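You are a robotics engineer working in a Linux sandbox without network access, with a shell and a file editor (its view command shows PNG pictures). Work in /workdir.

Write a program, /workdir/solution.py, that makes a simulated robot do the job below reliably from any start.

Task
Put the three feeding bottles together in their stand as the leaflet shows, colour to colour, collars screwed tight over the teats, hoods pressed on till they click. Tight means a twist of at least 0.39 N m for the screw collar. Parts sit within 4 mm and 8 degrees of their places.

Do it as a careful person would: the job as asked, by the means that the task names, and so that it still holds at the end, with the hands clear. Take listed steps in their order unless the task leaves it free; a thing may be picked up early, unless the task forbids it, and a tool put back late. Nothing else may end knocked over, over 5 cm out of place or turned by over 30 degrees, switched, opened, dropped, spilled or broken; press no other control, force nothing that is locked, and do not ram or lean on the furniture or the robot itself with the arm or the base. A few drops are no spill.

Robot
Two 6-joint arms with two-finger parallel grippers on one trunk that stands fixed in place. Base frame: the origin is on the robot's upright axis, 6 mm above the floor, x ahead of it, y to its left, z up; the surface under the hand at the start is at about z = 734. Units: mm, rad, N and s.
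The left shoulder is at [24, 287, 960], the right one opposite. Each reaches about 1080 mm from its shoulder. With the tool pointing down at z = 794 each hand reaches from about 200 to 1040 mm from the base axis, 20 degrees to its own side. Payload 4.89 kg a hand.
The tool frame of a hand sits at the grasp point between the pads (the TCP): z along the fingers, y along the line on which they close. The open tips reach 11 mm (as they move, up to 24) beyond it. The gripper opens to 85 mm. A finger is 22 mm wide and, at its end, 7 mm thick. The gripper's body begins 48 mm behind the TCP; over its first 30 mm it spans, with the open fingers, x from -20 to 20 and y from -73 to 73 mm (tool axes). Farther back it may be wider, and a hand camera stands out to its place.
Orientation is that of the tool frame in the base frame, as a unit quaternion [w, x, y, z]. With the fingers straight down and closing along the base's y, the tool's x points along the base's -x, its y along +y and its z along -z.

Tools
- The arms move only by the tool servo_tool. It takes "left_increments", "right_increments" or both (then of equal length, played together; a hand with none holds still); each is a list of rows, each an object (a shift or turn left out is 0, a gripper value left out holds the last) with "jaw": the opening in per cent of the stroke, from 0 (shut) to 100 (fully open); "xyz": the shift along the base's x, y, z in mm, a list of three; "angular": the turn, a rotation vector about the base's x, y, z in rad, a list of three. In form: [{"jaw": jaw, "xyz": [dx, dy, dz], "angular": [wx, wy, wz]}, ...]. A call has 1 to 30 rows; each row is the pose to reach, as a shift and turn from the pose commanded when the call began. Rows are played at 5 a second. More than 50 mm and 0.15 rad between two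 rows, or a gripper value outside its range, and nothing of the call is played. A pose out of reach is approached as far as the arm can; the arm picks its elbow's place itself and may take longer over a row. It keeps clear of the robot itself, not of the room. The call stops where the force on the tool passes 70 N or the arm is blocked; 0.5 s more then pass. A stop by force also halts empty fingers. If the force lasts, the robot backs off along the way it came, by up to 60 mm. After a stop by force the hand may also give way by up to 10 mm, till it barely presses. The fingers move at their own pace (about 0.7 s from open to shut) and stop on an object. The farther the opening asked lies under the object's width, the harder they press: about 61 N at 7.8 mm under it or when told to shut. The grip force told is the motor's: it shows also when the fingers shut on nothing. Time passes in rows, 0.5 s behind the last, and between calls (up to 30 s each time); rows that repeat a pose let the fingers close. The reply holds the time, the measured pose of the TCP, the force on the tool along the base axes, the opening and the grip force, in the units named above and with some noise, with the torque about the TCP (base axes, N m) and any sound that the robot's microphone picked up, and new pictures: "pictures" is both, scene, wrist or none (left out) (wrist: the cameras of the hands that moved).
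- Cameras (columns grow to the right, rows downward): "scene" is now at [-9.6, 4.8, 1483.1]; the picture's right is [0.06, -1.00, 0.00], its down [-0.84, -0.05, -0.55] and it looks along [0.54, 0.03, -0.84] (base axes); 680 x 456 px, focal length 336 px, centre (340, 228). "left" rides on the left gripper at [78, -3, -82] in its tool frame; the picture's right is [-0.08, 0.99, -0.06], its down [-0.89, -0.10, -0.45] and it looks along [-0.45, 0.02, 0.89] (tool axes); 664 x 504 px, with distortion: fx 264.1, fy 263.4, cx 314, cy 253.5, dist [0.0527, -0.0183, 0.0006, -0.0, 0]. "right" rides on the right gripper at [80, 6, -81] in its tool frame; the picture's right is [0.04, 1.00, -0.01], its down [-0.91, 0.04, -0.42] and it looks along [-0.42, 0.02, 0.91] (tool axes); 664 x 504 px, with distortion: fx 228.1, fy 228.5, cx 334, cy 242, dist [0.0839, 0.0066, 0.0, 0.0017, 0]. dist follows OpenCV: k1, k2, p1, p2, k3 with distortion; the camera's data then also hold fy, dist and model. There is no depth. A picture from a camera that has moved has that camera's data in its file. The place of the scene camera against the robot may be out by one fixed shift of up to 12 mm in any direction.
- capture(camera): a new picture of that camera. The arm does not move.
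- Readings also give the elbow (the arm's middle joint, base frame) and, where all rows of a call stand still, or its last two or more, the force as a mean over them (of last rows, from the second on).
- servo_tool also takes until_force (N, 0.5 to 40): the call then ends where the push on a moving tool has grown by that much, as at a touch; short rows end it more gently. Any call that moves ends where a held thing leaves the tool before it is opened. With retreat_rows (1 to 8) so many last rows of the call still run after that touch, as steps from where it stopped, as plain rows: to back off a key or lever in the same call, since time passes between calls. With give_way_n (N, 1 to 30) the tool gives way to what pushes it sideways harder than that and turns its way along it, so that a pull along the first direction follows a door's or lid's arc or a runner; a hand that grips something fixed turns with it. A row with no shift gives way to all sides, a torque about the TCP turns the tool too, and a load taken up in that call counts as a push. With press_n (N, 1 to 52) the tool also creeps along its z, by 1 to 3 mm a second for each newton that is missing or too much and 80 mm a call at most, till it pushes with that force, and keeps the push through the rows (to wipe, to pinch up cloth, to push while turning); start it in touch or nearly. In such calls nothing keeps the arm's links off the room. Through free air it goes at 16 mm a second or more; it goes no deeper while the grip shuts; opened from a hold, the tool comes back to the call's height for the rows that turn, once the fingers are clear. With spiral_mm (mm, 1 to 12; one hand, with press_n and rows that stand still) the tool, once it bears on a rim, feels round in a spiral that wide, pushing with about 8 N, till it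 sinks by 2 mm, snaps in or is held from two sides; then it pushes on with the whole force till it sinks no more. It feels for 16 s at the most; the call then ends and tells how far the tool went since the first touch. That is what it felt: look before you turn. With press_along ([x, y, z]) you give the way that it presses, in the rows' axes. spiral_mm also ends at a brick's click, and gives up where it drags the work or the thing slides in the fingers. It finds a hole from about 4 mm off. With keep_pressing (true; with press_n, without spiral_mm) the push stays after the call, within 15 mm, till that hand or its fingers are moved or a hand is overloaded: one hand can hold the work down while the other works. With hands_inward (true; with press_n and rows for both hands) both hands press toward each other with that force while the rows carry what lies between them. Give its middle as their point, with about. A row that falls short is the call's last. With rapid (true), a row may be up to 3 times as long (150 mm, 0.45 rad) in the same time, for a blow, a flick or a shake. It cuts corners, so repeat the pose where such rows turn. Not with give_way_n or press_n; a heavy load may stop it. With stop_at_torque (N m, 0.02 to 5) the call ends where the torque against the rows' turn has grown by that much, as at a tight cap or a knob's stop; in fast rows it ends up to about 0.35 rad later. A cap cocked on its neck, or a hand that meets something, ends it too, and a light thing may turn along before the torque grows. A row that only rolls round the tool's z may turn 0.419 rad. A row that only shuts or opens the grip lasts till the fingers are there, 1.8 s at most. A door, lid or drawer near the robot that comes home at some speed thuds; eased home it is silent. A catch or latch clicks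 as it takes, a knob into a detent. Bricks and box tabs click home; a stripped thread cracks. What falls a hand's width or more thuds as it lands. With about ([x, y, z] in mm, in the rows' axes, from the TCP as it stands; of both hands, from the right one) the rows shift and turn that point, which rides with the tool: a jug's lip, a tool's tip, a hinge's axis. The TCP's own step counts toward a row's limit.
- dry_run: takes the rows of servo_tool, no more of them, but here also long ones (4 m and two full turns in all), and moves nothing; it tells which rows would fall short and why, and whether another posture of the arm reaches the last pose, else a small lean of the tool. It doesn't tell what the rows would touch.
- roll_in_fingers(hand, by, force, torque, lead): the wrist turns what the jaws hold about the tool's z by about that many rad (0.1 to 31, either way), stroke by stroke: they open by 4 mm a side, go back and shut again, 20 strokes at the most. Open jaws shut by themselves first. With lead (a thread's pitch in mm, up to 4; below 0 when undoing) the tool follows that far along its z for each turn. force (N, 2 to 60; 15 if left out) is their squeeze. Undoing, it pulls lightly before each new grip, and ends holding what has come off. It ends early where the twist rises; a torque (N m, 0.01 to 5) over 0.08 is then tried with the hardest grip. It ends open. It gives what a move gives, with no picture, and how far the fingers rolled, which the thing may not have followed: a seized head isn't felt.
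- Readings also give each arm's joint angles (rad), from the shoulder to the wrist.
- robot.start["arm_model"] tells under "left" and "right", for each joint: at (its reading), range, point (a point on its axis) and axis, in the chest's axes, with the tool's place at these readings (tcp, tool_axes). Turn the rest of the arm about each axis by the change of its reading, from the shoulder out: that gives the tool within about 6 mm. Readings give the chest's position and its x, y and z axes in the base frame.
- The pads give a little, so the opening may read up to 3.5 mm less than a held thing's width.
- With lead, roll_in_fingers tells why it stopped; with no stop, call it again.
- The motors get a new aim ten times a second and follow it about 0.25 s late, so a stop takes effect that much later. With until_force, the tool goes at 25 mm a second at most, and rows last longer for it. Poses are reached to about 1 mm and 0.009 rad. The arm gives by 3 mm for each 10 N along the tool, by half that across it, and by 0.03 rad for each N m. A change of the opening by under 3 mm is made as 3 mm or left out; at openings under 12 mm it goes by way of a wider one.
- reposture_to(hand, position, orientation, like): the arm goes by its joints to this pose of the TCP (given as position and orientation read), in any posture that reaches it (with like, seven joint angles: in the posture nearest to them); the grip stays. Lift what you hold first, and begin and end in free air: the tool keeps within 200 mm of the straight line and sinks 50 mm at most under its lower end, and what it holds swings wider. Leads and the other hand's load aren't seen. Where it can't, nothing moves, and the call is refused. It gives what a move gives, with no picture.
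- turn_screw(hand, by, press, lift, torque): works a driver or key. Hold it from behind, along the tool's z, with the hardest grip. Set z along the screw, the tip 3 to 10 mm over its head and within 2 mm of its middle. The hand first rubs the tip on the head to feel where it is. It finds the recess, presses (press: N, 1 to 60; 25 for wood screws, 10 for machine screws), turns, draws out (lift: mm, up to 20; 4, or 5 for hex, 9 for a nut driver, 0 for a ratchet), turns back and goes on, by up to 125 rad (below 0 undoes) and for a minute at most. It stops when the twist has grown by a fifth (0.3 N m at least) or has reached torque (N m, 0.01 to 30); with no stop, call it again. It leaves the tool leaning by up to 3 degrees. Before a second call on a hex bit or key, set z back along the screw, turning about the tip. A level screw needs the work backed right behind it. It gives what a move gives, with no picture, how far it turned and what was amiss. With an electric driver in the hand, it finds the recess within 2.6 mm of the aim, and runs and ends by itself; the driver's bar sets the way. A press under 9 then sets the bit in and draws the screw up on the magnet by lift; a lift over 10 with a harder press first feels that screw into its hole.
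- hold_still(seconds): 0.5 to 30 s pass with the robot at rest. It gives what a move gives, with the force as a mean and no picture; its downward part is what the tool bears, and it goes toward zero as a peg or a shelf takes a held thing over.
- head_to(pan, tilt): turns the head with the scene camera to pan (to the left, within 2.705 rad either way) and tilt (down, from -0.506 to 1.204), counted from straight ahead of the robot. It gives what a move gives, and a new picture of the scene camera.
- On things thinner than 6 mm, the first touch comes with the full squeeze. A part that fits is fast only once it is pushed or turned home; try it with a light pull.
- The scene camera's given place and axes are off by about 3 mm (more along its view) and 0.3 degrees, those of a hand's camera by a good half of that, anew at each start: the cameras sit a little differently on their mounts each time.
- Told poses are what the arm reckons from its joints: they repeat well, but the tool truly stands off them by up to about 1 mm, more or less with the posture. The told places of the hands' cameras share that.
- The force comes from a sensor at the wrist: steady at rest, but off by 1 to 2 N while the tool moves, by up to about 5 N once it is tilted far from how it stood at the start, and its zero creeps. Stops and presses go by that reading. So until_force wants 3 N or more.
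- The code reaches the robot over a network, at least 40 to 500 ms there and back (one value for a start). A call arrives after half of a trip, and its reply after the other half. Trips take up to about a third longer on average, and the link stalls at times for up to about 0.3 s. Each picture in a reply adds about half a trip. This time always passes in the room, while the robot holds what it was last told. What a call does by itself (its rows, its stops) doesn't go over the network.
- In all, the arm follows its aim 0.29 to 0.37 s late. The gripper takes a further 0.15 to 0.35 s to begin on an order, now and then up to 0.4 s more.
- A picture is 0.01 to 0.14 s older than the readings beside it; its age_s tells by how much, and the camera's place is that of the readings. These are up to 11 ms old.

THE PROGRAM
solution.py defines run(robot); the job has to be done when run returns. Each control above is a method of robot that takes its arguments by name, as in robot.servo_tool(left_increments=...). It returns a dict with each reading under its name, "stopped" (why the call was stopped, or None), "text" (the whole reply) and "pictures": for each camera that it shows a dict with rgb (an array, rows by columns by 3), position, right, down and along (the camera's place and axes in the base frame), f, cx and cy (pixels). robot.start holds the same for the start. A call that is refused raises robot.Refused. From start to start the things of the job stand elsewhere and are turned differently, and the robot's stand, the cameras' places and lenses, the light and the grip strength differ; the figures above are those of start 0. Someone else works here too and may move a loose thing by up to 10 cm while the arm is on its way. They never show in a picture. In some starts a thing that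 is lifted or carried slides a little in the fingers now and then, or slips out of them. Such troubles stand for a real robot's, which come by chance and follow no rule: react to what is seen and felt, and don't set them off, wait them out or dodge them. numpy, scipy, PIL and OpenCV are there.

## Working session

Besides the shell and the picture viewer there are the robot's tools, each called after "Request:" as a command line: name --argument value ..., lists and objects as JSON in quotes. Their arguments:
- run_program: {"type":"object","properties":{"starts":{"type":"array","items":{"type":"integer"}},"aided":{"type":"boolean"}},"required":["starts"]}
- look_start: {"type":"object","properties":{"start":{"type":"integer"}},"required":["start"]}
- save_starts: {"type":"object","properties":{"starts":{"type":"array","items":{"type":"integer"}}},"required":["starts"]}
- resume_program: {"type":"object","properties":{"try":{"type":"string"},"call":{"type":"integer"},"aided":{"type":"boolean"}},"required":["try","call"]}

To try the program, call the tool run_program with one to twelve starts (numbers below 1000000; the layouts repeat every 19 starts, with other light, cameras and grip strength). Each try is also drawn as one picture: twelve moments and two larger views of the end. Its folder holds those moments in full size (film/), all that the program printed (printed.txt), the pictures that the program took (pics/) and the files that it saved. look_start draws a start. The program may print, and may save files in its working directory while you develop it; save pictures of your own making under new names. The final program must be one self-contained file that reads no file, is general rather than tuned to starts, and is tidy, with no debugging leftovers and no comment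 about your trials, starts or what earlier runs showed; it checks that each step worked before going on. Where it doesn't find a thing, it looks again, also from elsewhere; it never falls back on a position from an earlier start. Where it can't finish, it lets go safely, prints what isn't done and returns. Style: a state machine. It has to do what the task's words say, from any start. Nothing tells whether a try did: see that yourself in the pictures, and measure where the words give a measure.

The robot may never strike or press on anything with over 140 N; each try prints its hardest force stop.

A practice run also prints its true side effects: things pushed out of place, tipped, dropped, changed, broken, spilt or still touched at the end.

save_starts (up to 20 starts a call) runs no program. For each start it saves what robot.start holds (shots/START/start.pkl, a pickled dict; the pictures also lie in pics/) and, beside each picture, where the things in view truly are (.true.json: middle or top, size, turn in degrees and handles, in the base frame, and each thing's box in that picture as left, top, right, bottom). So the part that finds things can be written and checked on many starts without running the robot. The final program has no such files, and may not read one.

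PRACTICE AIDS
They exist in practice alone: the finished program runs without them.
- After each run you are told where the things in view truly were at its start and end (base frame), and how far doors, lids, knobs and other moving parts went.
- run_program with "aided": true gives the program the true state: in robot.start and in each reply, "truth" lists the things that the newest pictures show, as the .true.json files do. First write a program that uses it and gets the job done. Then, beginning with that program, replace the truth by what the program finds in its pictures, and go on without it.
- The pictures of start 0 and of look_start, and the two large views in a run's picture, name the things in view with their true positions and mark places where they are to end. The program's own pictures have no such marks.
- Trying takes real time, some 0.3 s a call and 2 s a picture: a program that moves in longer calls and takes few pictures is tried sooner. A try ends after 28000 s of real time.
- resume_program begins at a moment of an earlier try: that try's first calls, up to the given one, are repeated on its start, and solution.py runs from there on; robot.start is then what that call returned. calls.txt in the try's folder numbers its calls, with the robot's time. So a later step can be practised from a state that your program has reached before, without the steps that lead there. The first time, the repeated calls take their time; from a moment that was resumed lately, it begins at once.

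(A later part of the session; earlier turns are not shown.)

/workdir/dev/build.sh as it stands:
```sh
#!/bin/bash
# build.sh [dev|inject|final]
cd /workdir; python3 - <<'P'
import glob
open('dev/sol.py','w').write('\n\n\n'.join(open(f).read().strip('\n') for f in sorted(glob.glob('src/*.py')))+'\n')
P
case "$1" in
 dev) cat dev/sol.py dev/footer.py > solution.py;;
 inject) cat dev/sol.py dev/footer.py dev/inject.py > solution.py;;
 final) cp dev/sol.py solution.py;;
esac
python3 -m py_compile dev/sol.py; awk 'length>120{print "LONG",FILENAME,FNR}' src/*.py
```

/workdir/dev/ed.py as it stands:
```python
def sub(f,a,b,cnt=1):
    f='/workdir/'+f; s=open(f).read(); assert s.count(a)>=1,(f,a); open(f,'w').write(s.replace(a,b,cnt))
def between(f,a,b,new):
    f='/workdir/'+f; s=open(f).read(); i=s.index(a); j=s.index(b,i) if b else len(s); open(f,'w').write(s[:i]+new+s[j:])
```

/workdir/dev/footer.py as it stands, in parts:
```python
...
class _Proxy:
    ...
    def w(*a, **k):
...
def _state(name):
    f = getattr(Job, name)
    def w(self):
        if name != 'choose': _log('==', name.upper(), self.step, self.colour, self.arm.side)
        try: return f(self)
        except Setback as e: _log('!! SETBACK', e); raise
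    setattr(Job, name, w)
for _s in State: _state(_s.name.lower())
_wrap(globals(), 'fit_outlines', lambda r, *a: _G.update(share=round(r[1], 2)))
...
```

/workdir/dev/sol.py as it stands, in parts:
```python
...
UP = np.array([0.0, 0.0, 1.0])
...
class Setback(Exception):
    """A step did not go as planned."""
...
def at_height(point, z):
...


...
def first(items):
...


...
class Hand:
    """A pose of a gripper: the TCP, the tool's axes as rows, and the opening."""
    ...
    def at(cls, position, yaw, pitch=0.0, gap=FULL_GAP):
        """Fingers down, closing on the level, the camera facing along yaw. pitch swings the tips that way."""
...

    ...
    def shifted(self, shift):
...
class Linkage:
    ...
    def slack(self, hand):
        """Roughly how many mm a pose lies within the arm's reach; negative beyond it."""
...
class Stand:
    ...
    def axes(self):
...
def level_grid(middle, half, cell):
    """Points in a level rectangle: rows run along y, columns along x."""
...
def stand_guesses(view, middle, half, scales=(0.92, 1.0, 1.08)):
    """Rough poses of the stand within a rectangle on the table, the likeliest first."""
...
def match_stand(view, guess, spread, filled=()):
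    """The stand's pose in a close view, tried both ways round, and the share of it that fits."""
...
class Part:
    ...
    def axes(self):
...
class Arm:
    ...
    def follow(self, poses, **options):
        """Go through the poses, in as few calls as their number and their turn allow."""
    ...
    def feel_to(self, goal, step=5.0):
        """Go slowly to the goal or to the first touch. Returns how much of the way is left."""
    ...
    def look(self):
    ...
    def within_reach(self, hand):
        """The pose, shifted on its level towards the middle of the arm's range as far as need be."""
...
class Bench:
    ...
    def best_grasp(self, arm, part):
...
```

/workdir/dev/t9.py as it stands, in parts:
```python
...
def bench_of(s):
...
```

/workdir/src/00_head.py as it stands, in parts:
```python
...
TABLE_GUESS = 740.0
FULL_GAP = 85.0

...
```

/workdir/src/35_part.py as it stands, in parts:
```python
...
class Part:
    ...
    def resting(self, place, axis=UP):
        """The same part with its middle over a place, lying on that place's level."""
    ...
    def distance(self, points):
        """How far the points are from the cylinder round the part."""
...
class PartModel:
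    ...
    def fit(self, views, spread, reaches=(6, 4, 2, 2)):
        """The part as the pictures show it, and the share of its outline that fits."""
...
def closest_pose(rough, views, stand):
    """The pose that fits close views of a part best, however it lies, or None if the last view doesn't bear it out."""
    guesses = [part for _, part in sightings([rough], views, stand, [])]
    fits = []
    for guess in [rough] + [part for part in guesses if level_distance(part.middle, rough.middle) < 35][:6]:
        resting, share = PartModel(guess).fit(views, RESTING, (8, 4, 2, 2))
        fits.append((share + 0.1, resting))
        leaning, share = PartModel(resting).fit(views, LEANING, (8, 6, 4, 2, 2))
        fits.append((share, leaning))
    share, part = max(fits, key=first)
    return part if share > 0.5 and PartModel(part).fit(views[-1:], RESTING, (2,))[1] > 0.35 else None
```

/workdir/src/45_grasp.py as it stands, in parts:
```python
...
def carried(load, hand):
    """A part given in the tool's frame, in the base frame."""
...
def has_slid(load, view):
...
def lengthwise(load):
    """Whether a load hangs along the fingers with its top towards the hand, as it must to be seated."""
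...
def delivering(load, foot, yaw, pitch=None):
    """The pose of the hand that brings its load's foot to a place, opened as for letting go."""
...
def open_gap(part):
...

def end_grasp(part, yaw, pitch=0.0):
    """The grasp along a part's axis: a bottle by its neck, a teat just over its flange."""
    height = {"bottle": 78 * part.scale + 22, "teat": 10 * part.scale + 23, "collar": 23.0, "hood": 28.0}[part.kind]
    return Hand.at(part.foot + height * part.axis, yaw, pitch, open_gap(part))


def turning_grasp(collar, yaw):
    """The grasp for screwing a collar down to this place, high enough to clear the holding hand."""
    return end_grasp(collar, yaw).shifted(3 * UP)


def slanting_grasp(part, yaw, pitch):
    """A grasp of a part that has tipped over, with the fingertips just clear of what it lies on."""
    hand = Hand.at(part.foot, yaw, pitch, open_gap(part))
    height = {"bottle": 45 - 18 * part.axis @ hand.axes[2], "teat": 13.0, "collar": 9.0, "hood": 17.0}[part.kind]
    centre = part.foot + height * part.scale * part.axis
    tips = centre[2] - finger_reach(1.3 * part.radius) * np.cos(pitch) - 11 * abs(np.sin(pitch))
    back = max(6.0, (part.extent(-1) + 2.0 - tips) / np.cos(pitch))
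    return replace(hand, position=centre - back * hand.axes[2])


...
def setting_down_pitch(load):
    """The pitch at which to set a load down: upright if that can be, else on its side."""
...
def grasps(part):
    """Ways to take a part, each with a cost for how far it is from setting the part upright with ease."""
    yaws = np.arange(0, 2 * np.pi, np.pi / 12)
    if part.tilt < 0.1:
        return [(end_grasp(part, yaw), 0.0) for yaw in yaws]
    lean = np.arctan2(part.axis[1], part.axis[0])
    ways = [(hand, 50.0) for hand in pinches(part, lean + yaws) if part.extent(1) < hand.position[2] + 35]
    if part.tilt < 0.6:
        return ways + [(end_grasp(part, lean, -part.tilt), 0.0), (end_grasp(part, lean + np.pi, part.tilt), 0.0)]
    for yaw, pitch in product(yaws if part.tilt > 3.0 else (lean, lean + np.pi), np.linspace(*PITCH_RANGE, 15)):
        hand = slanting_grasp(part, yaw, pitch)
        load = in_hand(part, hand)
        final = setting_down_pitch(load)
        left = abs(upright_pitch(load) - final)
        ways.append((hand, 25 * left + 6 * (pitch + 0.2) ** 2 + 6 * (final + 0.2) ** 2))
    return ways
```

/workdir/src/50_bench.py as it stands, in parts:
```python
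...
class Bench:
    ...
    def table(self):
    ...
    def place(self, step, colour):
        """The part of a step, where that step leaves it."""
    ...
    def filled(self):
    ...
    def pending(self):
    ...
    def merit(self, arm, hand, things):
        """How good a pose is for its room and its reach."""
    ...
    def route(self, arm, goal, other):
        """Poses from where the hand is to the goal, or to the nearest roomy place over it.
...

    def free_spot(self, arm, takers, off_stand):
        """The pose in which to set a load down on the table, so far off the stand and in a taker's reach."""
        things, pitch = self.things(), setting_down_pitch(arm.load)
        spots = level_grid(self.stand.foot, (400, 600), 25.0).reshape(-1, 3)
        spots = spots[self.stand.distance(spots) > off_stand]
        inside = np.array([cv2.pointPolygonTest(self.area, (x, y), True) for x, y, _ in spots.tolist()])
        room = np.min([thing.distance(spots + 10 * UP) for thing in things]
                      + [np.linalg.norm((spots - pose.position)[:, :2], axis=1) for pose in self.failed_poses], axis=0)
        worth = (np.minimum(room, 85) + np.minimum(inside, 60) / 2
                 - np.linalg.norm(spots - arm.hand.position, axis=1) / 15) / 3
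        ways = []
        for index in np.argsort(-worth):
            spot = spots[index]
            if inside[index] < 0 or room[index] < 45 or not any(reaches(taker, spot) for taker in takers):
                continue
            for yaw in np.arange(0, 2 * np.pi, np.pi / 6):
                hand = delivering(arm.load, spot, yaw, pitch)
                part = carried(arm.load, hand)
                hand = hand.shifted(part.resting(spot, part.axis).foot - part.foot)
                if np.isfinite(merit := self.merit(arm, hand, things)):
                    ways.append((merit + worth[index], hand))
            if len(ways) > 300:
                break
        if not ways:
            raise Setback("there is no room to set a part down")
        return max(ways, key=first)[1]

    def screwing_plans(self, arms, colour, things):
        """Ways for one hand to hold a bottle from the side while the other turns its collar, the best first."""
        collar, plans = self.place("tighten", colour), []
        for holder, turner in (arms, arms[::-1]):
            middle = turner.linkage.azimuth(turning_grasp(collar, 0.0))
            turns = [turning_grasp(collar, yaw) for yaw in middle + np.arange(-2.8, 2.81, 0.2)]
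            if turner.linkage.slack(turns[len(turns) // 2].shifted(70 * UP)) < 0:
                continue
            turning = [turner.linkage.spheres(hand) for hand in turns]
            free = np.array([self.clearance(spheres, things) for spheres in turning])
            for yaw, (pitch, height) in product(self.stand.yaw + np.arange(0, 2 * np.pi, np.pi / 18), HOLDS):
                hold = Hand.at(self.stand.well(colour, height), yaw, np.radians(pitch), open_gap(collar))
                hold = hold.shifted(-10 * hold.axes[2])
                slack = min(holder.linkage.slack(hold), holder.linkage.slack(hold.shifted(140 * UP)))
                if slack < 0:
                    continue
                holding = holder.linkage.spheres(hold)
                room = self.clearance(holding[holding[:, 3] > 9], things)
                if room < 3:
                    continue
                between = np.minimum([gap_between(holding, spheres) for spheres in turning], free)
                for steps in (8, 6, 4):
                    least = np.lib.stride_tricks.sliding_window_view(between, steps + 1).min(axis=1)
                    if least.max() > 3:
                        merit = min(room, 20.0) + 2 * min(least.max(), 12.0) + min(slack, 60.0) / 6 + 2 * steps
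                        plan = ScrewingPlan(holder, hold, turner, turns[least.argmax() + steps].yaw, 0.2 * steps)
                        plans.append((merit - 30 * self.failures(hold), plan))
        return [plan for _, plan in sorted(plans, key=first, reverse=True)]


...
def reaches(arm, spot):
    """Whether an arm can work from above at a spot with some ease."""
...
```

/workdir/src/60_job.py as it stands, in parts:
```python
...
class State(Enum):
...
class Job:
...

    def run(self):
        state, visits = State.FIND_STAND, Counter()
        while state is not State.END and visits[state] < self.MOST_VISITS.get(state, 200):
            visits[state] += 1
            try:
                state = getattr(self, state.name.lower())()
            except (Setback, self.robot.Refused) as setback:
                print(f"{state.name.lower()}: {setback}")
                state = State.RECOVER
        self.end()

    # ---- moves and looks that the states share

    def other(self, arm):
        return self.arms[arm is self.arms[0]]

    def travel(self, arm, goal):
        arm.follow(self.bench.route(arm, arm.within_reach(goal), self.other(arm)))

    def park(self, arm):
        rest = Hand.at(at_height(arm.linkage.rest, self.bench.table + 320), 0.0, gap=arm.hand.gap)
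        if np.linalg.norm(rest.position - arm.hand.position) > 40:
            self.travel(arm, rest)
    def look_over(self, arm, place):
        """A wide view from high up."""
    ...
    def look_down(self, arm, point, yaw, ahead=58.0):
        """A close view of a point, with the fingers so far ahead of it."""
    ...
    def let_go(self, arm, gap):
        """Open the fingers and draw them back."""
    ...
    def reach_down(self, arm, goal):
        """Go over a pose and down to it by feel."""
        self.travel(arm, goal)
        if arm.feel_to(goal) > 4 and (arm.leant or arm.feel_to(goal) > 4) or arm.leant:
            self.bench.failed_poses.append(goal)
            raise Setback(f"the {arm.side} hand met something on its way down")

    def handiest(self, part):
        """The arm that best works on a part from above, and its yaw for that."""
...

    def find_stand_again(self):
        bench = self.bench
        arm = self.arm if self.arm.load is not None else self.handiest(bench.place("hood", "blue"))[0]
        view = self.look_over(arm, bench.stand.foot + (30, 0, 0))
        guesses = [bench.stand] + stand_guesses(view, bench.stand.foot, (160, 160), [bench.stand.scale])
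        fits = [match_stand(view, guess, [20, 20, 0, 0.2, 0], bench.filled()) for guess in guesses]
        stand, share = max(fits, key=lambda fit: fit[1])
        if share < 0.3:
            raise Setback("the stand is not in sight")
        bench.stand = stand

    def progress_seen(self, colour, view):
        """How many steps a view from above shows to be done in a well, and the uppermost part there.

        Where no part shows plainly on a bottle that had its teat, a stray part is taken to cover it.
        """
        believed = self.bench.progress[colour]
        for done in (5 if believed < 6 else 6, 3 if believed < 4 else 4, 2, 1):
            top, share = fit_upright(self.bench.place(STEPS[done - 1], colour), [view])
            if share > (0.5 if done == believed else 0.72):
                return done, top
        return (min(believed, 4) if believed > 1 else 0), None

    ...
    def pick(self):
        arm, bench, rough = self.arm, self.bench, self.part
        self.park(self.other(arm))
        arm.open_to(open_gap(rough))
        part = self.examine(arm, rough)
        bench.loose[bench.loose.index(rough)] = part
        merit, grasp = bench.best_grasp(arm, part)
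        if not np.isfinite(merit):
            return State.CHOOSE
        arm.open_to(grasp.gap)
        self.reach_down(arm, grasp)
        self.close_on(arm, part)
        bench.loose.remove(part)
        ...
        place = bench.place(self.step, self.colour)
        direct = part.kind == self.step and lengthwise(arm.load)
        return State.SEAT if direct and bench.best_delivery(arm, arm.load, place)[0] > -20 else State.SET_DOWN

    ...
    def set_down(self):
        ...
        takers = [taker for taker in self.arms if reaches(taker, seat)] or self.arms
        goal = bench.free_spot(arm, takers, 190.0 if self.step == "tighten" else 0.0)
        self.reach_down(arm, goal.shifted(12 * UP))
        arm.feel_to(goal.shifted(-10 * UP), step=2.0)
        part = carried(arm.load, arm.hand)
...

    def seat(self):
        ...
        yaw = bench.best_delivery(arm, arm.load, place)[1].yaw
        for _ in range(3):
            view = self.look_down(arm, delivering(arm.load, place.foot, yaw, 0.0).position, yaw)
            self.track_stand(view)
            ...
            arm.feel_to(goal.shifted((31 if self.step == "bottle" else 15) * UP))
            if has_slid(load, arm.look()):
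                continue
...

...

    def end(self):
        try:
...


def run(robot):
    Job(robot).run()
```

```bash
cd /workdir && python3 - <<'P'
import sys; sys.path.insert(0,'dev')
from ed import *
sub('src/45_grasp.py','''        return [(end_grasp(part, yaw), 0.0) for yaw in yaws]
''','''        slanting = [(slanting_grasp(part, yaw, pitch), 120.0) for yaw in yaws[::2] for pitch in (-0.5, 0.5)]
        return [(end_grasp(part, yaw), 0.0) for yaw in yaws] + slanting
''')
sub('src/45_grasp.py','''"""A grasp of a part that has tipped over, with the fingertips just clear of what it lies on."""''','''"""A grasp at a slant to a part's axis, with the fingertips just clear of what the part rests on."""''')
sub('src/35_part.py','''    share, part = max(fits, key=first)
    return part if share''','''    share, part = max(fits, key=first)
    if part.tilt < 0.1:
        part = replace(part, foot=part.middle - part.height / 2 * UP, axis=UP)
    return part if share''')
between('src/50_bench.py','    def free_spot','    def screwing_plans','''    def free_spots(self, near, takers, off_stand):
        """Free spots within the parts' area with their worth, the best first.

        A good one is roomy, near a point, so far off the stand, and in a taker's reach.
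        """
        spots = level_grid(self.stand.foot, (400, 600), 25.0).reshape(-1, 3)
        inside = np.array([cv2.pointPolygonTest(self.area, (x, y), True) for x, y, _ in spots.tolist()])
        room = np.min([thing.distance(spots + 10 * UP) for thing in self.things()]
                      + [np.linalg.norm((spots - pose.position)[:, :2], axis=1) for pose in self.failed_poses], axis=0)
        worth = (np.minimum(room, 85) + np.minimum(inside, 60) / 2 + np.minimum(self.stand.distance(spots), off_stand)
                 - np.linalg.norm(spots - near, axis=1) / 15) / 3
        free = (inside > -10) & (room > 42)
        return sorted(((value + 100 * any(reaches(taker, spot) for taker in takers), spot)
                       for value, spot in zip(worth[free], spots[free])), key=first, reverse=True)

    def setting_down(self, arm, takers, off_stand):
        """The pose in which an arm best sets its load down on the table."""
        things, pitch, ways = self.things(), setting_down_pitch(arm.load), []
        for worth, spot in self.free_spots(arm.hand.position, takers, off_stand):
            for yaw in np.arange(0, 2 * np.pi, np.pi / 6):
                hand = delivering(arm.load, spot, yaw, pitch)
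                part = carried(arm.load, hand)
                hand = hand.shifted(part.resting(spot, part.axis).foot - part.foot)
                if np.isfinite(merit := self.merit(arm, hand, things)):
                    ways.append((merit + worth, hand))
            if len(ways) > 300:
                break
        if not ways:
            raise Setback("there is no room to set a part down")
        return max(ways, key=first)[1]

''')
sub('src/60_job.py','''        goal = bench.free_spot(arm, takers, 190.0 if self.step == "tighten" else 0.0)
        self.reach_down(arm, goal.shifted(12 * UP))
''','''        goal = bench.setting_down(arm, takers, 190.0 if self.step == "tighten" else 0.0)
        self.reach_down(arm, goal.shifted(22 * UP))
''')
between('src/60_job.py','    def run(self):','    # ---- moves and looks','''    def run(self):
        state, visits = State.FIND_STAND, Counter()
        while state is not State.END and visits[state] < self.MOST_VISITS.get(state, 200):
            visits[state] += 1
            state = self.attempt(getattr(self, state.name.lower()))
        self.end()

    def attempt(self, action):
        """Do an action. Returns the state that it names, or RECOVER if it fails."""
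        try:
            return action()
        except (Setback, self.robot.Refused) as setback:
            print(f"{action.__name__}: {setback}")
            return State.RECOVER

''')
between('src/60_job.py','    def end(self):','def run(robot)','''    def lower_load(self):
        """Put the load down on whatever is under it."""
        arm = self.arm
        arm.feel_to(replace(arm.hand, position=at_height(arm.hand.position, self.bench.table)))
        self.let_go(arm, arm.hand.gap + 14)

    def end(self):
        """Put down what is still held, take the hands away and tell what isn't done."""
        for action in (self.set_down, self.lower_load):
            if self.arm.load is not None:
                self.attempt(action)
        self.attempt(self.clear_hands)
        left = self.bench.pending()
        print("Not done: " + ", ".join(f"{step} ({colour})" for step, colour in left) if left else "Done.")


''')
between('src/60_job.py','    def find_stand_again','    def progress_seen','''    def find_stand_again(self):
        """Look for the stand round where it was, from one place after another."""
        bench = self.bench
        arm = self.arm if self.arm.load is not None else self.handiest(bench.place("hood", "blue"))[0]
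        for x, y in ((30, 0), (-60, 120), (120, -120)):
            view = self.look_over(arm, bench.stand.foot + (x, y, 0))
            guesses = [bench.stand] + stand_guesses(view, bench.stand.foot, (160, 160), [bench.stand.scale])
            fits = [match_stand(view, guess, [20, 20, 0, 0.2, 0], bench.filled()) for guess in guesses]
            stand, share = max(fits, key=lambda fit: fit[1])
            if share > 0.3:
                bench.stand = stand
                return
        raise Setback("the stand is not in sight")

''')
sub('src/60_job.py','''        for _ in range(3):
            view = self.look_down(arm, delivering''','''        for tries_left in (2, 1, 0):
            view = self.look_down(arm, delivering''')
sub('src/60_job.py','if has_slid(load, arm.look()):','if tries_left and has_slid(load, arm.look()):')
sub('src/60_job.py','direct = part.kind == self.step and lengthwise(arm.load)','direct = part.kind == self.step and part.tilt < 0.1 and lengthwise(arm.load)')
sub('src/60_job.py','''    def travel(self, arm, goal):
        arm.follow(self.bench.route(arm, arm.within_reach(goal), self.other(arm)))
''','''    def travel(self, arm, goal):
        """Go to a pose, or as near over it as there is room. Returns whether the arm kept to its route."""
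        poses = self.bench.route(arm, arm.within_reach(goal), self.other(arm))
        arm.follow(poses)
        return np.linalg.norm(poses[-1].position - arm.hand.position) < 12
''')
sub('src/60_job.py','''        self.travel(arm, goal)
        if arm.feel_to(goal) > 4 and (arm.leant or arm.feel_to(goal) > 4) or arm.leant:
            self.bench.failed_poses.append(goal)
            raise Setback(f"the {arm.side} hand met something on its way down")
''','''        arrived = self.travel(arm, goal) and (arm.feel_to(goal) < 4 or not arm.leant and arm.feel_to(goal) < 4)
        if not arrived or arm.leant:
            self.bench.failed_poses.append(goal)
            raise Setback(f"the {arm.side} hand was stopped on its way down")
''')
sub('dev/footer.py','''    setattr(Job, name, w)
for _s''','''    w.__name__ = name; setattr(Job, name, w)
for _s''')
P
bash dev/build.sh; cd dev; python3 t9.py
```

```text
0 grasp -90.0 [ 291. -327.] 115:l rel-126 p56 room25 sl123 btw10 st0.8 | 27:r rel73 p62 room12 sl80 btw10 st1.6 | 334:l rel23 p56 room26 sl185 btw10 st1.2 2.5
1 grasp 22.0 [609.   7.] 364:r rel-64 p-74 room19 sl70 btw18 st1.2 | 38:l rel8 p-74 room13 sl126 btw13 st1.6 | 279:l rel39 p-74 room18 sl184 btw14 st1.6 2.4
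2 grasp 22.0 [855.  15.] 191:l rel-89 p56 room22 sl88 btw7 st1.2 | 12:l rel51 p62 room9 sl98 btw7 st1.6 | 18:l rel65 p56 room16 sl9 btw3 st1.6 1.4
3 grasp 29.0 [ 338. -296.] 366:l rel-42 p62 room17 sl193 btw11 st1.6 | 26:l rel65 p-74 room14 sl63 btw6 st1.6 | 122:r rel116 p56 room27 sl128 btw11 st1.2 2.4
4 grasp 29.0 [ 643. -424.] 181:l rel71 p-74 room17 sl40 btw19 st1.6 | 2:r rel-45 p56 room7 sl193 btw9 st1.2 | 258:r rel-55 p-74 room18 sl111 btw18 st1.2 2.2
5 grasp 29.0 [ 351. -336.] 378:r rel81 p62 room19 sl63 btw12 st1.6 | 30:r rel-68 p66 room14 sl77 btw9 st1.6 | 220:l rel34 p-74 room20 sl82 btw14 st1.6 2.5
6 grasp 29.0 [ 384. -351.] 281:l rel68 p-74 room17 sl52 btw17 st1.6 | 26:l rel35 p62 room10 sl63 btw8 st1.6 | 177:r rel-57 p-74 room17 sl99 btw16 st1.6 2.3
7 grasp 24.0 [ 336. -365.] 244:l rel65 p-74 room19 sl65 btw14 st1.6 | 50:l rel27 p-68 room14 sl186 btw6 st1.6 | 295:r rel-56 p-74 room20 sl106 btw13 st1.6 2.5
8 grasp 23.0 [433. 176.] 253:l rel58 p-74 room18 sl95 btw16 st1.2 | 24:r rel-23 p62 room10 sl274 btw8 st1.6 | 148:r rel-69 p-74 room15 sl49 btw19 st1.6 2.2
9 grasp 28.0 [510.  19.] 337:l rel60 p-74 room19 sl88 btw18 st1.2 | 23:l rel52 p66 room12 sl141 btw8 st1.6 | 196:r rel-58 p-74 room18 sl95 btw16 st1.6 2.4
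10 grasp 24.0 [ 589. -116.] 350:l rel68 p-74 room18 sl49 btw17 st1.2 | 25:l rel69 p62 room10 sl61 btw8 st1.6 | 265:r rel-65 p-74 room17 sl62 btw20 st1.6 2.7
11 grasp 28.0 [527.  86.] 223:r rel-37 p56 room21 sl176 btw6 st1.6 | 23:r rel83 p62 room9 sl61 btw6 st1.6 | 243:l rel51 p-74 room17 sl103 btw17 st1.2 2.6
12 grasp 26.0 [691. 101.] 280:r rel-57 p-74 room18 sl98 btw20 st1.2 | 52:r rel-29 p-74 room11 sl113 btw14 st1.6 | 351:l rel60 p-74 room17 sl86 btw12 st1.6 2.7
13 grasp 23.0 [578. 383.] 342:l rel67 p-74 room18 sl57 btw13 st1.6 | 32:l rel54 p66 room12 sl132 btw7 st1.6 | 213:r rel-59 p-74 room18 sl91 btw16 st1.6 2.4
14 grasp 28.0 [ 359. -414.] 272:r rel-68 p-74 room18 sl52 btw17 st1.6 | 56:r rel-29 p-68 room12 sl195 btw9 st1.6 | 362:l rel62 p-74 room18 sl78 btw21 st1.6 2.4
15 grasp 30.0 [ 500. -465.] 302:r rel-70 p-74 room16 sl45 btw17 st1.6 | 24:r rel-64 p62 room9 sl104 btw6 st1.6 | 308:l rel63 p-74 room16 sl71 btw11 st1.6 2.6
16 grasp 29.0 [535. 472.] 139:r rel-67 p-74 room17 sl56 btw20 st0.8 | 19:l rel-96 p62 room10 sl59 btw8 st1.6 | 205:r rel-24 p56 room23 sl117 btw8 st1.2 2.4
17 grasp 22.0 [507. 168.] 305:l rel50 p-74 room19 sl110 btw17 st1.2 | 28:r rel-44 p62 room12 sl154 btw11 st1.6 | 195:r rel-66 p-74 room19 sl61 btw18 st1.6 2.6
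18 grasp -90.0 [ 314. -374.] 400:l rel67 p-74 room19 sl54 btw15 st1.6 | 63:l rel30 p-74 room14 sl71 btw14 st1.6 | 262:r rel-63 p-74 room19 sl72 btw21 st1.6 3.0
```

```bash
cd /workdir && python3 - <<'P'
import sys; sys.path.insert(0,'dev')
from ed import *
between('src/45_grasp.py','def end_grasp','def turning_grasp','''def end_grasp(part, yaw, pitch=0.0):
    """The grasp along a part's axis, or nearly so: a bottle by its neck, a teat just over its flange."""
    height = {"bottle": 78 * part.scale + 8, "teat": 10 * part.scale + 9, "collar": 9.0, "hood": 14.0}[part.kind]
    hand = Hand.at(part.foot + height * part.axis, yaw, pitch, open_gap(part))
    return hand.shifted(FINGER_HALF_WIDTH * abs(hand.axes[0] @ part.axis) * part.axis - 14 * hand.axes[2])


''')
sub('src/45_grasp.py','np.cos(pitch) - 11 * abs','np.cos(pitch) - FINGER_HALF_WIDTH * abs')
sub('src/00_head.py','FULL_GAP = 85.0','FULL_GAP, FINGER_HALF_WIDTH = 85.0, 11.0')
sub('src/45_grasp.py','''        slanting = [(slanting_grasp(part, yaw, pitch), 120.0) for yaw in yaws[::2] for pitch in (-0.5, 0.5)]
        return [(end_grasp(part, yaw), 0.0) for yaw in yaws] + slanting
''','''        ways = [(end_grasp(part, yaw), 0.0) for yaw in yaws]
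        for yaw, sign in product(yaws[::2], (1, -1)):
            ways += [(end_grasp(part, yaw, 0.17 * sign), 30.0), (slanting_grasp(part, yaw, 0.5 * sign), 120.0)]
        return ways
''')
P
bash dev/build.sh dev; cat > dev/t22.py <<'P'
from t9 import *
for s in range(19):
    b,arms=bench_of(s)
    for p in b.loose:
        r=[b.best_grasp(a,p) for a in arms]; i=np.argmax([x[0] for x in r]); m,h=r[i]
        if m<22 or abs(h.pitch)>0.01 or arms[i].linkage.slack(h)<30: print(s,p.kind,p.foot,arms[i].side,round(m),round(h.pitch,2),round(h.yaw,2),round(arms[i].linkage.slack(h)))
P
cd dev; python3 t22.py
```

```text
0 collar [ 291. -327.  734.] right -8 -0.17 1.05 23
1 teat [609.   7. 746.] right 22 0.0 0.79 225
1 teat [331. 362. 746.] left 24 0.0 0.26 20
2 bottle [855.  15. 736.] left 22 0.0 -0.26 21
7 hood [ 336. -365.  743.] right 24 0.0 -0.26 22
10 bottle [284. 297. 735.] left 25 0.0 -0.0 28
18 collar [ 314. -374.  730.] right -2 -0.17 -0.0 43
```

Request:
run_program --starts '[57,10,18,13,14,17]' --aided true

```text
start 57: the program ran to its end; ended at 1193 s after 505 calls; force stops 0; side effects: none; picture: runs/018_start57/film.png
truly, at the start (base frame, mm): bottle stand middle [534.0, 12.0, 748.0], turned 172.0 degrees; feeding bottle middle [672.0, 296.0, 782.0], turned -142.0 degrees; latex teat middle [550.0, 357.0, 757.0], turned -112.0 degrees; feeding bottle middle [339.0, 105.0, 782.0], turned 34.0 degrees; latex teat middle [301.0, -246.0, 757.0], turned 156.0 degrees; feeding bottle middle [439.0, 453.0, 782.0], turned -79.0 degrees; latex teat middle [424.0, 200.0, 757.0], turned -118.0 degrees; screw collar middle [291.0, -327.0, 745.0], turned -127.0 degrees; teat hood middle [617.0, 125.0, 757.0], turned -6.0 degrees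; screw collar middle [552.0, -280.0, 745.0], turned 87.0 degrees; teat hood middle [414.0, -285.0, 757.0], turned -34.0 degrees; screw collar middle [580.0, -211.0, 745.0], turned 10.0 degrees; teat hood middle [408.0, -178.0, 757.0], turned 141.0 degrees; bottle leaflet middle [840.0, 25.0, 866.0], turned -105.0 degrees
truly, at the end (base frame, mm): bottle stand middle [536.0, 13.0, 748.0], turned 172.0 degrees; feeding bottle middle [627.0, -3.0, 788.0], turned -169.0 degrees; latex teat middle [443.0, 21.0, 854.0], turned -155.0 degrees; feeding bottle middle [537.0, 6.0, 788.0], turned 31.0 degrees; latex teat middle [627.0, -4.0, 854.0], turned 152.0 degrees; feeding bottle middle [444.0, 21.0, 788.0], turned -140.0 degrees; latex teat middle [537.0, 6.0, 854.0], turned -136.0 degrees; screw collar middle [627.0, -3.0, 837.0], turned 156.0 degrees; teat hood middle [627.0, -3.0, 866.0], turned -21.0 degrees; screw collar middle [537.0, 6.0, 837.0], turned 26.0 degrees; teat hood middle [537.0, 6.0, 866.0], turned 4.0 degrees; screw collar middle [444.0, 21.0, 837.0], turned -96.0 degrees; teat hood middle [444.0, 21.0, 866.0], turned 148.0 degrees
Done.

start 10: the program ran to its end; ended at 1222 s after 492 calls; force stops 0; side effects: none; picture: runs/018_start10/film.png
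truly, at the start (base frame, mm): bottle stand middle [475.0, -58.0, 749.0], turned -76.0 degrees; feeding bottle middle [342.0, 223.0, 781.0], turned 75.0 degrees; latex teat middle [574.0, 376.0, 758.0], turned 165.0 degrees; feeding bottle middle [583.0, 166.0, 781.0], turned -68.0 degrees; latex teat middle [748.0, -359.0, 758.0], turned 107.0 degrees; feeding bottle middle [284.0, 297.0, 781.0], turned -34.0 degrees; latex teat middle [387.0, -50.0, 758.0], turned -3.0 degrees; screw collar middle [310.0, 23.0, 746.0], turned -26.0 degrees; teat hood middle [601.0, -47.0, 757.0], turned 79.0 degrees; screw collar middle [574.0, -255.0, 746.0], turned 120.0 degrees; teat hood middle [760.0, -274.0, 757.0], turned -116.0 degrees; screw collar middle [345.0, -150.0, 746.0], turned -48.0 degrees; teat hood middle [589.0, -116.0, 757.0], turned -3.0 degrees; bottle leaflet middle [790.0, 49.0, 870.0], turned -82.0 degrees
truly, at the end (base frame, mm): bottle stand middle [476.0, -58.0, 749.0], turned -76.0 degrees; feeding bottle middle [459.0, 29.0, 787.0], turned 60.0 degrees; feeding bottle middle [481.0, -56.0, 787.0], turned -86.0 degrees; latex teat middle [503.0, -142.0, 851.0], turned -150.0 degrees; feeding bottle middle [503.0, -142.0, 787.0], turned -67.0 degrees; latex teat middle [481.0, -56.0, 851.0], turned -52.0 degrees; screw collar middle [459.0, 29.0, 834.0], turned 21.0 degrees; teat hood middle [459.0, 29.0, 862.0], turned 63.0 degrees; screw collar middle [481.0, -56.0, 834.0], turned -133.0 degrees; teat hood middle [481.0, -56.0, 862.0], turned -79.0 degrees; screw collar middle [503.0, -142.0, 834.0], turned 31.0 degrees; teat hood middle [503.0, -142.0, 862.0], turned -4.0 degrees
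Done.

start 18: the program ran to its end; ended at 1260 s after 519 calls; force stops 0; side effects: none; picture: runs/018_start18/film.png
truly, at the start (base frame, mm): bottle stand middle [440.0, -61.0, 745.0], turned -87.0 degrees; feeding bottle middle [561.0, 213.0, 780.0], turned -25.0 degrees; latex teat middle [436.0, -425.0, 755.0], turned 177.0 degrees; feeding bottle middle [558.0, -58.0, 780.0], turned 163.0 degrees; latex teat middle [364.0, 162.0, 755.0], turned -6.0 degrees; feeding bottle middle [428.0, 260.0, 780.0], turned -27.0 degrees; latex teat middle [648.0, -355.0, 755.0], turned -13.0 degrees; screw collar middle [586.0, -139.0, 742.0], turned -32.0 degrees; teat hood middle [641.0, 81.0, 754.0], turned -168.0 degrees; screw collar middle [344.0, -138.0, 742.0], turned 61.0 degrees; teat hood middle [505.0, 361.0, 754.0], turned 165.0 degrees; screw collar middle [314.0, -374.0, 742.0], turned -163.0 degrees; teat hood middle [582.0, -254.0, 754.0], turned -89.0 degrees; bottle leaflet middle [816.0, -4.0, 860.0], turned -96.0 degrees
truly, at the end (base frame, mm): bottle stand middle [441.0, -60.0, 745.0], turned -87.0 degrees; feeding bottle middle [441.0, 35.0, 786.0], turned -32.0 degrees; feeding bottle middle [445.0, -59.0, 786.0], turned 151.0 degrees; feeding bottle middle [452.0, -154.0, 786.0], turned -56.0 degrees; screw collar middle [441.0, 35.0, 836.0], turned -148.0 degrees; teat hood middle [441.0, 35.0, 866.0], turned -172.0 degrees; screw collar middle [445.0, -59.0, 836.0], turned -113.0 degrees; teat hood middle [445.0, -59.0, 866.0], turned 113.0 degrees; screw collar middle [452.0, -154.0, 836.0], turned 90.0 degrees; teat hood middle [452.0, -154.0, 866.0], turned -63.0 degrees
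Done.

start 13: the program ran to its end; ended at 1174 s after 522 calls; force stops 0; side effects: none; picture: runs/018_start13/film.png
truly, at the start (base frame, mm): bottle stand middle [563.0, 1.0, 747.0], turned -80.0 degrees; feeding bottle middle [610.0, 455.0, 781.0], turned 174.0 degrees; latex teat middle [607.0, -200.0, 756.0], turned 36.0 degrees; feeding bottle middle [746.0, 66.0, 781.0], turned 176.0 degrees; latex teat middle [390.0, 185.0, 756.0], turned -72.0 degrees; feeding bottle middle [451.0, 101.0, 781.0], turned -9.0 degrees; latex teat middle [526.0, 302.0, 756.0], turned -174.0 degrees; screw collar middle [681.0, -254.0, 744.0], turned 61.0 degrees; teat hood middle [432.0, -123.0, 756.0], turned 33.0 degrees; screw collar middle [718.0, -420.0, 744.0], turned -161.0 degrees; teat hood middle [447.0, -297.0, 756.0], turned 16.0 degrees; screw collar middle [506.0, -367.0, 744.0], turned 52.0 degrees; teat hood middle [578.0, 383.0, 756.0], turned 47.0 degrees; bottle leaflet middle [905.0, 92.0, 857.0], turned -90.0 degrees
truly, at the end (base frame, mm): bottle stand middle [564.0, -1.0, 747.0], turned -80.0 degrees; feeding bottle middle [552.0, 91.0, 787.0], turned 121.0 degrees; feeding bottle middle [570.0, 1.0, 787.0], turned 156.0 degrees; feeding bottle middle [585.0, -92.0, 787.0], turned -9.0 degrees; screw collar middle [552.0, 91.0, 836.0], turned 148.0 degrees; teat hood middle [552.0, 91.0, 865.0], turned 73.0 degrees; screw collar middle [570.0, 1.0, 836.0], turned -31.0 degrees; teat hood middle [570.0, 1.0, 865.0], turned 48.0 degrees; screw collar middle [585.0, -92.0, 836.0], turned 180.0 degrees; teat hood middle [585.0, -92.0, 865.0], turned -3.0 degrees
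pick: a part slipped out of the fingers
Done.

start 14: the program ran to its end; ended at 1303 s after 501 calls; force stops 0; side effects: none; picture: runs/018_start14/film.png
truly, at the start (base frame, mm): bottle stand middle [450.0, -76.0, 759.0], turned 74.0 degrees; feeding bottle middle [646.0, 101.0, 792.0], turned -38.0 degrees; latex teat middle [402.0, 371.0, 768.0], turned -106.0 degrees; feeding bottle middle [432.0, 278.0, 792.0], turned -105.0 degrees; latex teat middle [635.0, -133.0, 768.0], turned -103.0 degrees; feeding bottle middle [485.0, 168.0, 792.0], turned -172.0 degrees; latex teat middle [362.0, -261.0, 768.0], turned 177.0 degrees; screw collar middle [706.0, -438.0, 756.0], turned -166.0 degrees; teat hood middle [578.0, -262.0, 768.0], turned 177.0 degrees; screw collar middle [429.0, -308.0, 756.0], turned -151.0 degrees; teat hood middle [703.0, 370.0, 768.0], turned 155.0 degrees; screw collar middle [359.0, -414.0, 756.0], turned -39.0 degrees; teat hood middle [562.0, 261.0, 768.0], turned 152.0 degrees; bottle leaflet middle [833.0, 26.0, 868.0], turned -103.0 degrees
truly, at the end (base frame, mm): bottle stand middle [451.0, -77.0, 759.0], turned 74.0 degrees; feeding bottle middle [421.0, -161.0, 798.0], turned -85.0 degrees; feeding bottle middle [446.0, -75.0, 798.0], turned -148.0 degrees; feeding bottle middle [471.0, 12.0, 798.0], turned 142.0 degrees; screw collar middle [421.0, -161.0, 846.0], turned 60.0 degrees; teat hood middle [421.0, -161.0, 875.0], turned -154.0 degrees; screw collar middle [446.0, -75.0, 846.0], turned 57.0 degrees; teat hood middle [446.0, -75.0, 875.0], turned 34.0 degrees; screw collar middle [471.0, 12.0, 846.0], turned -159.0 degrees; teat hood middle [471.0, 12.0, 875.0], turned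 136.0 degrees
Done.

start 17: the program ran to its end; ended at 1674 s after 727 calls; force stops 0; side effects: none; picture: runs/018_start17/film.png
truly, at the start (base frame, mm): bottle stand middle [472.0, -175.0, 757.0], turned -101.0 degrees; feeding bottle middle [550.0, 344.0, 792.0], turned 159.0 degrees; latex teat middle [628.0, 39.0, 766.0], turned -121.0 degrees; feeding bottle middle [578.0, 191.0, 792.0], turned 21.0 degrees; latex teat middle [507.0, 168.0, 766.0], turned -13.0 degrees; feeding bottle middle [696.0, 173.0, 792.0], turned 176.0 degrees; latex teat middle [680.0, -40.0, 766.0], turned 134.0 degrees; screw collar middle [563.0, -518.0, 754.0], turned 157.0 degrees; teat hood middle [554.0, 51.0, 766.0], turned 132.0 degrees; screw collar middle [421.0, 63.0, 754.0], turned -112.0 degrees; teat hood middle [636.0, -205.0, 766.0], turned 114.0 degrees; screw collar middle [462.0, -447.0, 754.0], turned -100.0 degrees; teat hood middle [625.0, -448.0, 766.0], turned -9.0 degrees; bottle leaflet middle [889.0, -4.0, 876.0], turned -84.0 degrees
truly, at the end (base frame, mm): bottle stand middle [472.0, -176.0, 757.0], turned -101.0 degrees; feeding bottle middle [494.0, -84.0, 798.0], turned 123.0 degrees; latex teat middle [476.0, -177.0, 866.0], turned -139.0 degrees; feeding bottle middle [477.0, -177.0, 798.0], turned -22.0 degrees; feeding bottle middle [460.0, -269.0, 798.0], turned 133.0 degrees; latex teat middle [460.0, -269.0, 866.0], turned -86.0 degrees; screw collar middle [494.0, -84.0, 848.0], turned -19.0 degrees; teat hood middle [494.0, -84.0, 878.0], turned 137.0 degrees; screw collar middle [477.0, -177.0, 848.0], turned 22.0 degrees; teat hood middle [477.0, -177.0, 878.0], turned 111.0 degrees; screw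 collar middle [460.0, -269.0, 848.0], turned 86.0 degrees; teat hood middle [460.0, -269.0, 878.0], turned 40.0 degrees
seat: a part slipped out of the fingers
pick: a part slipped out of the fingers
choose: no teat for the blue bottle is in sight and in reach
Done.
```

```bash
cd /workdir; python3 dev/t19.py '018_*'; python3 dev/t14.py '018_*'; grep -H "leant\|out of reach\|blocked" runs/018*/log.txt | cut -c1-250; grep -v '    \. ' runs/018_start17/log.txt | sed -n '/SETBACK/,/== PICK collar/p' | grep -v "found.*\(hood\|collar\)\| stand " | cut -c1-170
```

```text
018_start10 0.981
     z23.2 J32.8/0.2(F0.5) J22.4/4.0(F1.3) 22.4/4.2 22.4/4.3 22.4/3.9 
     z23.2 J31.9/0.0(F0.5) J22.1/4.7(F1.) 22.1/4.6 22.1/4.8 22.1/5.0 
     z23.3 J32.5/0.0(F-0.7) J22.1/4.8(F0.5) 22.1/4.4 22.1/4.1 22.1/4.5 
018_start13 1.017
     z23.2 J33.6/0.1(F1.) J20.9/29.5(F1.3) 21.6/0.4! 21.6/0.1 21.6/0.0 
     z23.1 J33.6/0.3(F0.6) J25.2/9.7(F0.8)! J25.2/19.7(F0.9)! J22.1/7.7(F0.9) 22.1/8.3 22.1/7.1 22.1/8.1 
     z22.9 J33.1/0.5(F0.8) J22.1/8.3(F3.2) 22.1/8.2 22.1/8.4 22.1/8.7 
     z22.8 J33.1/0.1(F1.4) J20.9/12.9(F1.5) 20.9/12.8 20.9/12.7 20.9/13.1 
018_start14 1.0
     z23.0 J32.7/0.1(F0.3) J22.1/4.4(F0.8) 22.1/3.8 22.1/3.7 22.1/4.0 
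     z22.2 J33.7/0.1(F0.2) J21.4/4.0(F2.8) 21.4/4.3 21.4/4.6 21.4/4.6 
     z22.8 J33.3/0.0(F1.6) J22.1/3.8(F4.) 22.1/3.2 22.1/3.5 22.1/3.2 
018_start17 1.04
     z22.5 J34.4/0.1(F0.7) J22.0/4.8(F1.2) 22.4/5.5 22.4/4.8 22.4/4.8 
     z22.8 J34.8/0.1(F0.5) J23.2/4.5(F1.1) 23.2/3.8 21.6/0.0! 21.6/0.1 
     z22.6 J34.8/0.1(F0.) J23.2/4.1(F1.2) 25.2/0.8 22.8/4.6 22.8/4.5 
     z22.8 J34.8/0.2(F0.5) J22.8/4.4(F1.6) 22.8/4.9 22.8/4.3 22.8/4.5 
     z23.3 J34.4/0.1(F0.6) J22.8/4.0(F1.5) 22.8/4.2 22.8/4.3 22.8/4.2 
018_start18 1.047
     z23.1 J34.8/0.1(F0.) J22.9/3.6(F1.5) 22.9/3.0 22.9/2.1 22.9/3.0 
     z23.5 J34.3/0.1(F-0.1) J23.7/3.5(F1.) 23.1/2.4 23.1/3.5 23.1/2.4 
     z22.8 J35.1/0.1(F0.4) J23.1/3.1(F2.8) 23.1/3.0 23.1/3.2 23.1/2.4 
018_start57 1.013
     z22.7 J34.0/0.0(F-0.7) J23.2/11.2(F1.3) 23.2/10.4 23.2/10.7 23.2/10.4 
     z23.2 J33.6/0.0(F-0.3) J23.7/9.0(F0.5) 23.7/9.1 23.7/9.0 23.7/8.9 
     z22.9 J33.1/0.0(F0.2) J23.7/9.7(F-0.1) 23.7/10.2 23.7/9.8 23.7/9.9 
018_start10 Fmax 10 g0 end -11.99 S-11.99(0.44) 
018_start10 Fmax 15 g0 end -11.63 S-11.63(-0.10) 
018_start10 Fmax  7 g0 end 11.62 S11.62(-0.25) 
018_start13 Fmax  5 g0 end -12.00 S-12.00(0.24) 
018_start13 Fmax  4 g0 end -11.58 S-11.58(-0.25) 
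018_start13 Fmax  5 g0 end 11.50 S11.50(-0.71) 
018_start14 Fmax 10 g0 end 15.66 S15.66(-0.10) 
018_start14 Fmax 18 g0 end 15.69 S15.69(0.14) 
018_start14 Fmax  4 g0 end -15.62 S-15.62(0.00) 
018_start17 Fmax  8 g0 end -16.05 S-16.05(-0.05) 
018_start17 Fmax 14 g0 end 16.04 S16.04(-0.12) 
018_start17 Fmax  4 g0 end 16.69 S16.69(0.15) 
018_start18 Fmax  4 g0 end -15.14 S-15.14(-0.46) 
018_start18 Fmax  4 g0 end -15.94 S-15.94(0.21) 
018_start18 Fmax  7 g0 end 15.30 S15.30(0.02) 
018_start57 Fmax  5 g0 end 14.16 S14.16(-0.27) 
018_start57 Fmax  6 g0 end 14.24 S14.24(-0.24) 
018_start57 Fmax  7 g0 end -14.35 S-14.35(-0.72) 
runs/018_start18/log.txt:214 t479    . r 3   [ 309.6 -374.1  815.8] F [-0.7  0.1 -0.4] Tz 0.01 g 69.9 0.1 j7 -0.374 right hand out of reach, approached as far as the arm can: row 3 (row 3: the arm would meet the robot's body; 
runs/018_start57/log.txt:213 t472    . r 3   [ 296.3 -326.9  817.5] F [-0.1 -0.1 -0.7] Tz 0.02 g 68.3 0.0 j7 -0.183 right hand out of reach, approached as far as the arm can: row 3 (row 3: the arm would meet the robot's body; 
126 t271 !! SETBACK a part slipped out of the fingers
126 t271 == RECOVER teat green left
127 t276 == INSPECT teat green left
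131 t285 progress pink 2 -> 2 [-0.2 -0.1]
133 t288 progress blue 1 -> 1 [-0.2  0.4]
135 t291 progress green 1 -> 1 [-0.4  0.4]
135 t291 == SURVEY teat green left
148 t314 found amber teat [607.8 -38.5 755.8] tilt 113.0 ERR [-0.2  0.5 -0.2] truetilt 114 0.96
148 t314 found amber teat [628.3  39.3 766.4] tilt 0.0 ERR [0.3 0.3 0.4] truetilt 0 0.95
148 t314 found 8 of 8 True
148 t314 == PICK teat green left
154 t338 pose amber teat [629.   39.2 766.4] tilt 0.0 ERR [1.  0.2 0.4] truetilt 0 1.00
158 t346 gripped pitch 0 23.2 [ 0.1  0.  33.4] [-0. -0. -1.]
159 t348 !! SETBACK a part slipped out of the fingers
159 t348 == RECOVER teat green left
160 t352 == INSPECT teat green left
164 t361 progress pink 2 -> 2 [-0.2 -0. ]
166 t364 progress blue 1 -> 1 [-0.2  0.4]
168 t367 progress green 1 -> 1 [-0.4  0.3]
168 t367 == SURVEY teat green left
181 t390 found amber teat [608.1 -38.2 755.8] tilt 113.0 ERR [ 0.1  0.8 -0.2] truetilt 114 0.96
181 t390 found 7 of 8 False
198 t438 found amber teat [608.2 -38.3 755.8] tilt 113.0 ERR [ 0.2  0.7 -0.2] truetilt 114 0.95
198 t438 found 7 of 8 False
198 t438 == PICK teat green left
203 t464 pose amber teat [608.4 -38.7 755.8] tilt 113.0 ERR [ 0.4  0.3 -0.2] truetilt 114 0.87
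208 t475 pose amber teat [608.4 -38.5 755.8] tilt 113.0 ERR [ 0.4  0.5 -0.2] truetilt 114 0.86
212 t488 gripped pitch -3 26.8 [-12.    0.    4.8] [ 0.9 -0.   0.4]
213 t489 == SET_DOWN teat green left
218 t501 == PICK teat green left
222 t507 pose amber teat [610.7 -79.4 755.8] tilt 113.0 ERR [ 0.7  0.6 -0.2] truetilt 113 0.87
227 t520 pose amber teat [610.5 -79.3 755.8] tilt 113.0 ERR [ 0.5  0.7 -0.2] truetilt 113 0.86
231 t533 gripped pitch -11 26.8 [-11.    0.    4.4] [ 0.8 -0.   0.6]
232 t534 == SET_DOWN teat green left
237 t546 == PICK teat green left
241 t552 pose amber teat [613.1 -81.9 755.8] tilt 113.0 ERR [ 0.1  0.1 -0.2] truetilt 113 0.89
246 t566 pose amber teat [613.  -81.9 755.8] tilt 113.0 ERR [-0.   0.1 -0.2] truetilt 113 0.84
250 t576 gripped pitch -4 27.2 [-12.   0.   5.] [0.9 0.  0.4]
251 t578 == SET_DOWN teat green left
256 t589 == PICK teat green left
260 t595 pose amber teat [610.8 -76.  755.8] tilt 113.0 ERR [-0.2 -0.  -0.2] truetilt 113 0.89
265 t608 pose amber teat [610.7 -75.9 755.8] tilt 113.0 ERR [-0.3  0.1 -0.2] truetilt 113 0.83
270 t620 gripped pitch -11 26.8 [-11.4  -0.    3.6] [ 0.8 -0.   0.6]
271 t622 == SET_DOWN teat green left
276 t633 == PICK teat green left
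280 t639 pose amber teat [610.2 149.1 755.8] tilt 113.0 ERR [ 0.2  0.1 -0.2] truetilt 113 0.87
285 t652 pose amber teat [609.9 149.1 755.8] tilt 113.0 ERR [-0.1  0.1 -0.2] truetilt 113 0.88
289 t664 gripped pitch 40 27.2 [-12.5   0.   18.2] [ 1.   0.  -0.3]
290 t665 == SET_DOWN teat green left
295 t680 == PICK teat green left
299 t686 pose amber teat [576.3 171.7 766.4] tilt 0.0 ERR [ 0.3 -0.3  0.4] truetilt 0 1.00
303 t694 gripped pitch 0 22.8 [ 0.2  0.  33.6] [-0.  0. -1.]
304 t696 == SEAT teat green left
306 t700 locate green bottle [ 459.1 -268.6  797.9] tilt 0.0 ERR [ 0.1 -0.6 -0.1] truetilt 0 shift [-0.5  0.3  0. ] 0.99
306 t700 inhand (array([-0.1, -0. , -0.1]), 'pitch 0.1', 'ERR [-0.1 -0.6 -0.1] truetilt 0', '0.92')
309 t705 slid False 0.96 ERR [ 0.4 -0.7 -0. ] truetilt 0
310 t708 lowered True [ 0.5 -1.6  0.1] 
314 t713 locate amber teat [ 459.4 -270.   865.4] tilt 0.0 ERR [ 0.4 -0.  -0.6] truetilt 0 shift [ 0.2 -1.4  0. ] 1.0
314 t713 !! SETBACK no teat for the blue bottle is in sight and in reach
314 t713 == RECOVER teat blue left
315 t718 == INSPECT teat blue left
319 t728 progress pink 2 -> 2 [-0.2 -0. ]
321 t730 progress blue 1 -> 1 [-0.2  0.4]
323 t733 progress green 2 -> 2 [-0.1 -1.3]
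323 t733 == SURVEY teat blue left
336 t757 found amber teat [730.7 -45.7 766.4] tilt 0.0 ERR [-0.3  0.3  0.4] truetilt 0 0.95
336 t757 found 7 of 7 True
336 t757 == PICK teat blue left
341 t779 pose amber teat [730.9 -46.5 766.4] tilt 0.0 ERR [-0.1 -0.5  0.4] truetilt 0 1.00
345 t786 gripped pitch 0 22.8 [-0.4 -0.  34.1] [-0.  0. -1.]
346 t788 == SEAT teat blue left
348 t791 locate blue bottle [ 476.9 -176.1  797.9] tilt 0.0 ERR [-0.1 -0.1 -0.1] truetilt 0 shift [-0.2  0.4  0. ] 1.0
348 t791 inhand (array([ 0.2, -0.4,  0. ]), 'pitch 0.1', 'ERR [-0.  -0.4  0.1] truetilt 0', '1.00')
351 t795 slid False 0.91 ERR [-0.  -0.4  0.5] truetilt 0
352 t798 lowered True [0.3 0.5 0.3] 
356 t804 locate amber teat [ 476.9 -175.5  865.4] tilt 0.0 ERR [-0.1 -0.5 -0.6] truetilt 0 shift [-0.   0.6  0. ] 1.0
356 t804 == PICK collar blue left
```

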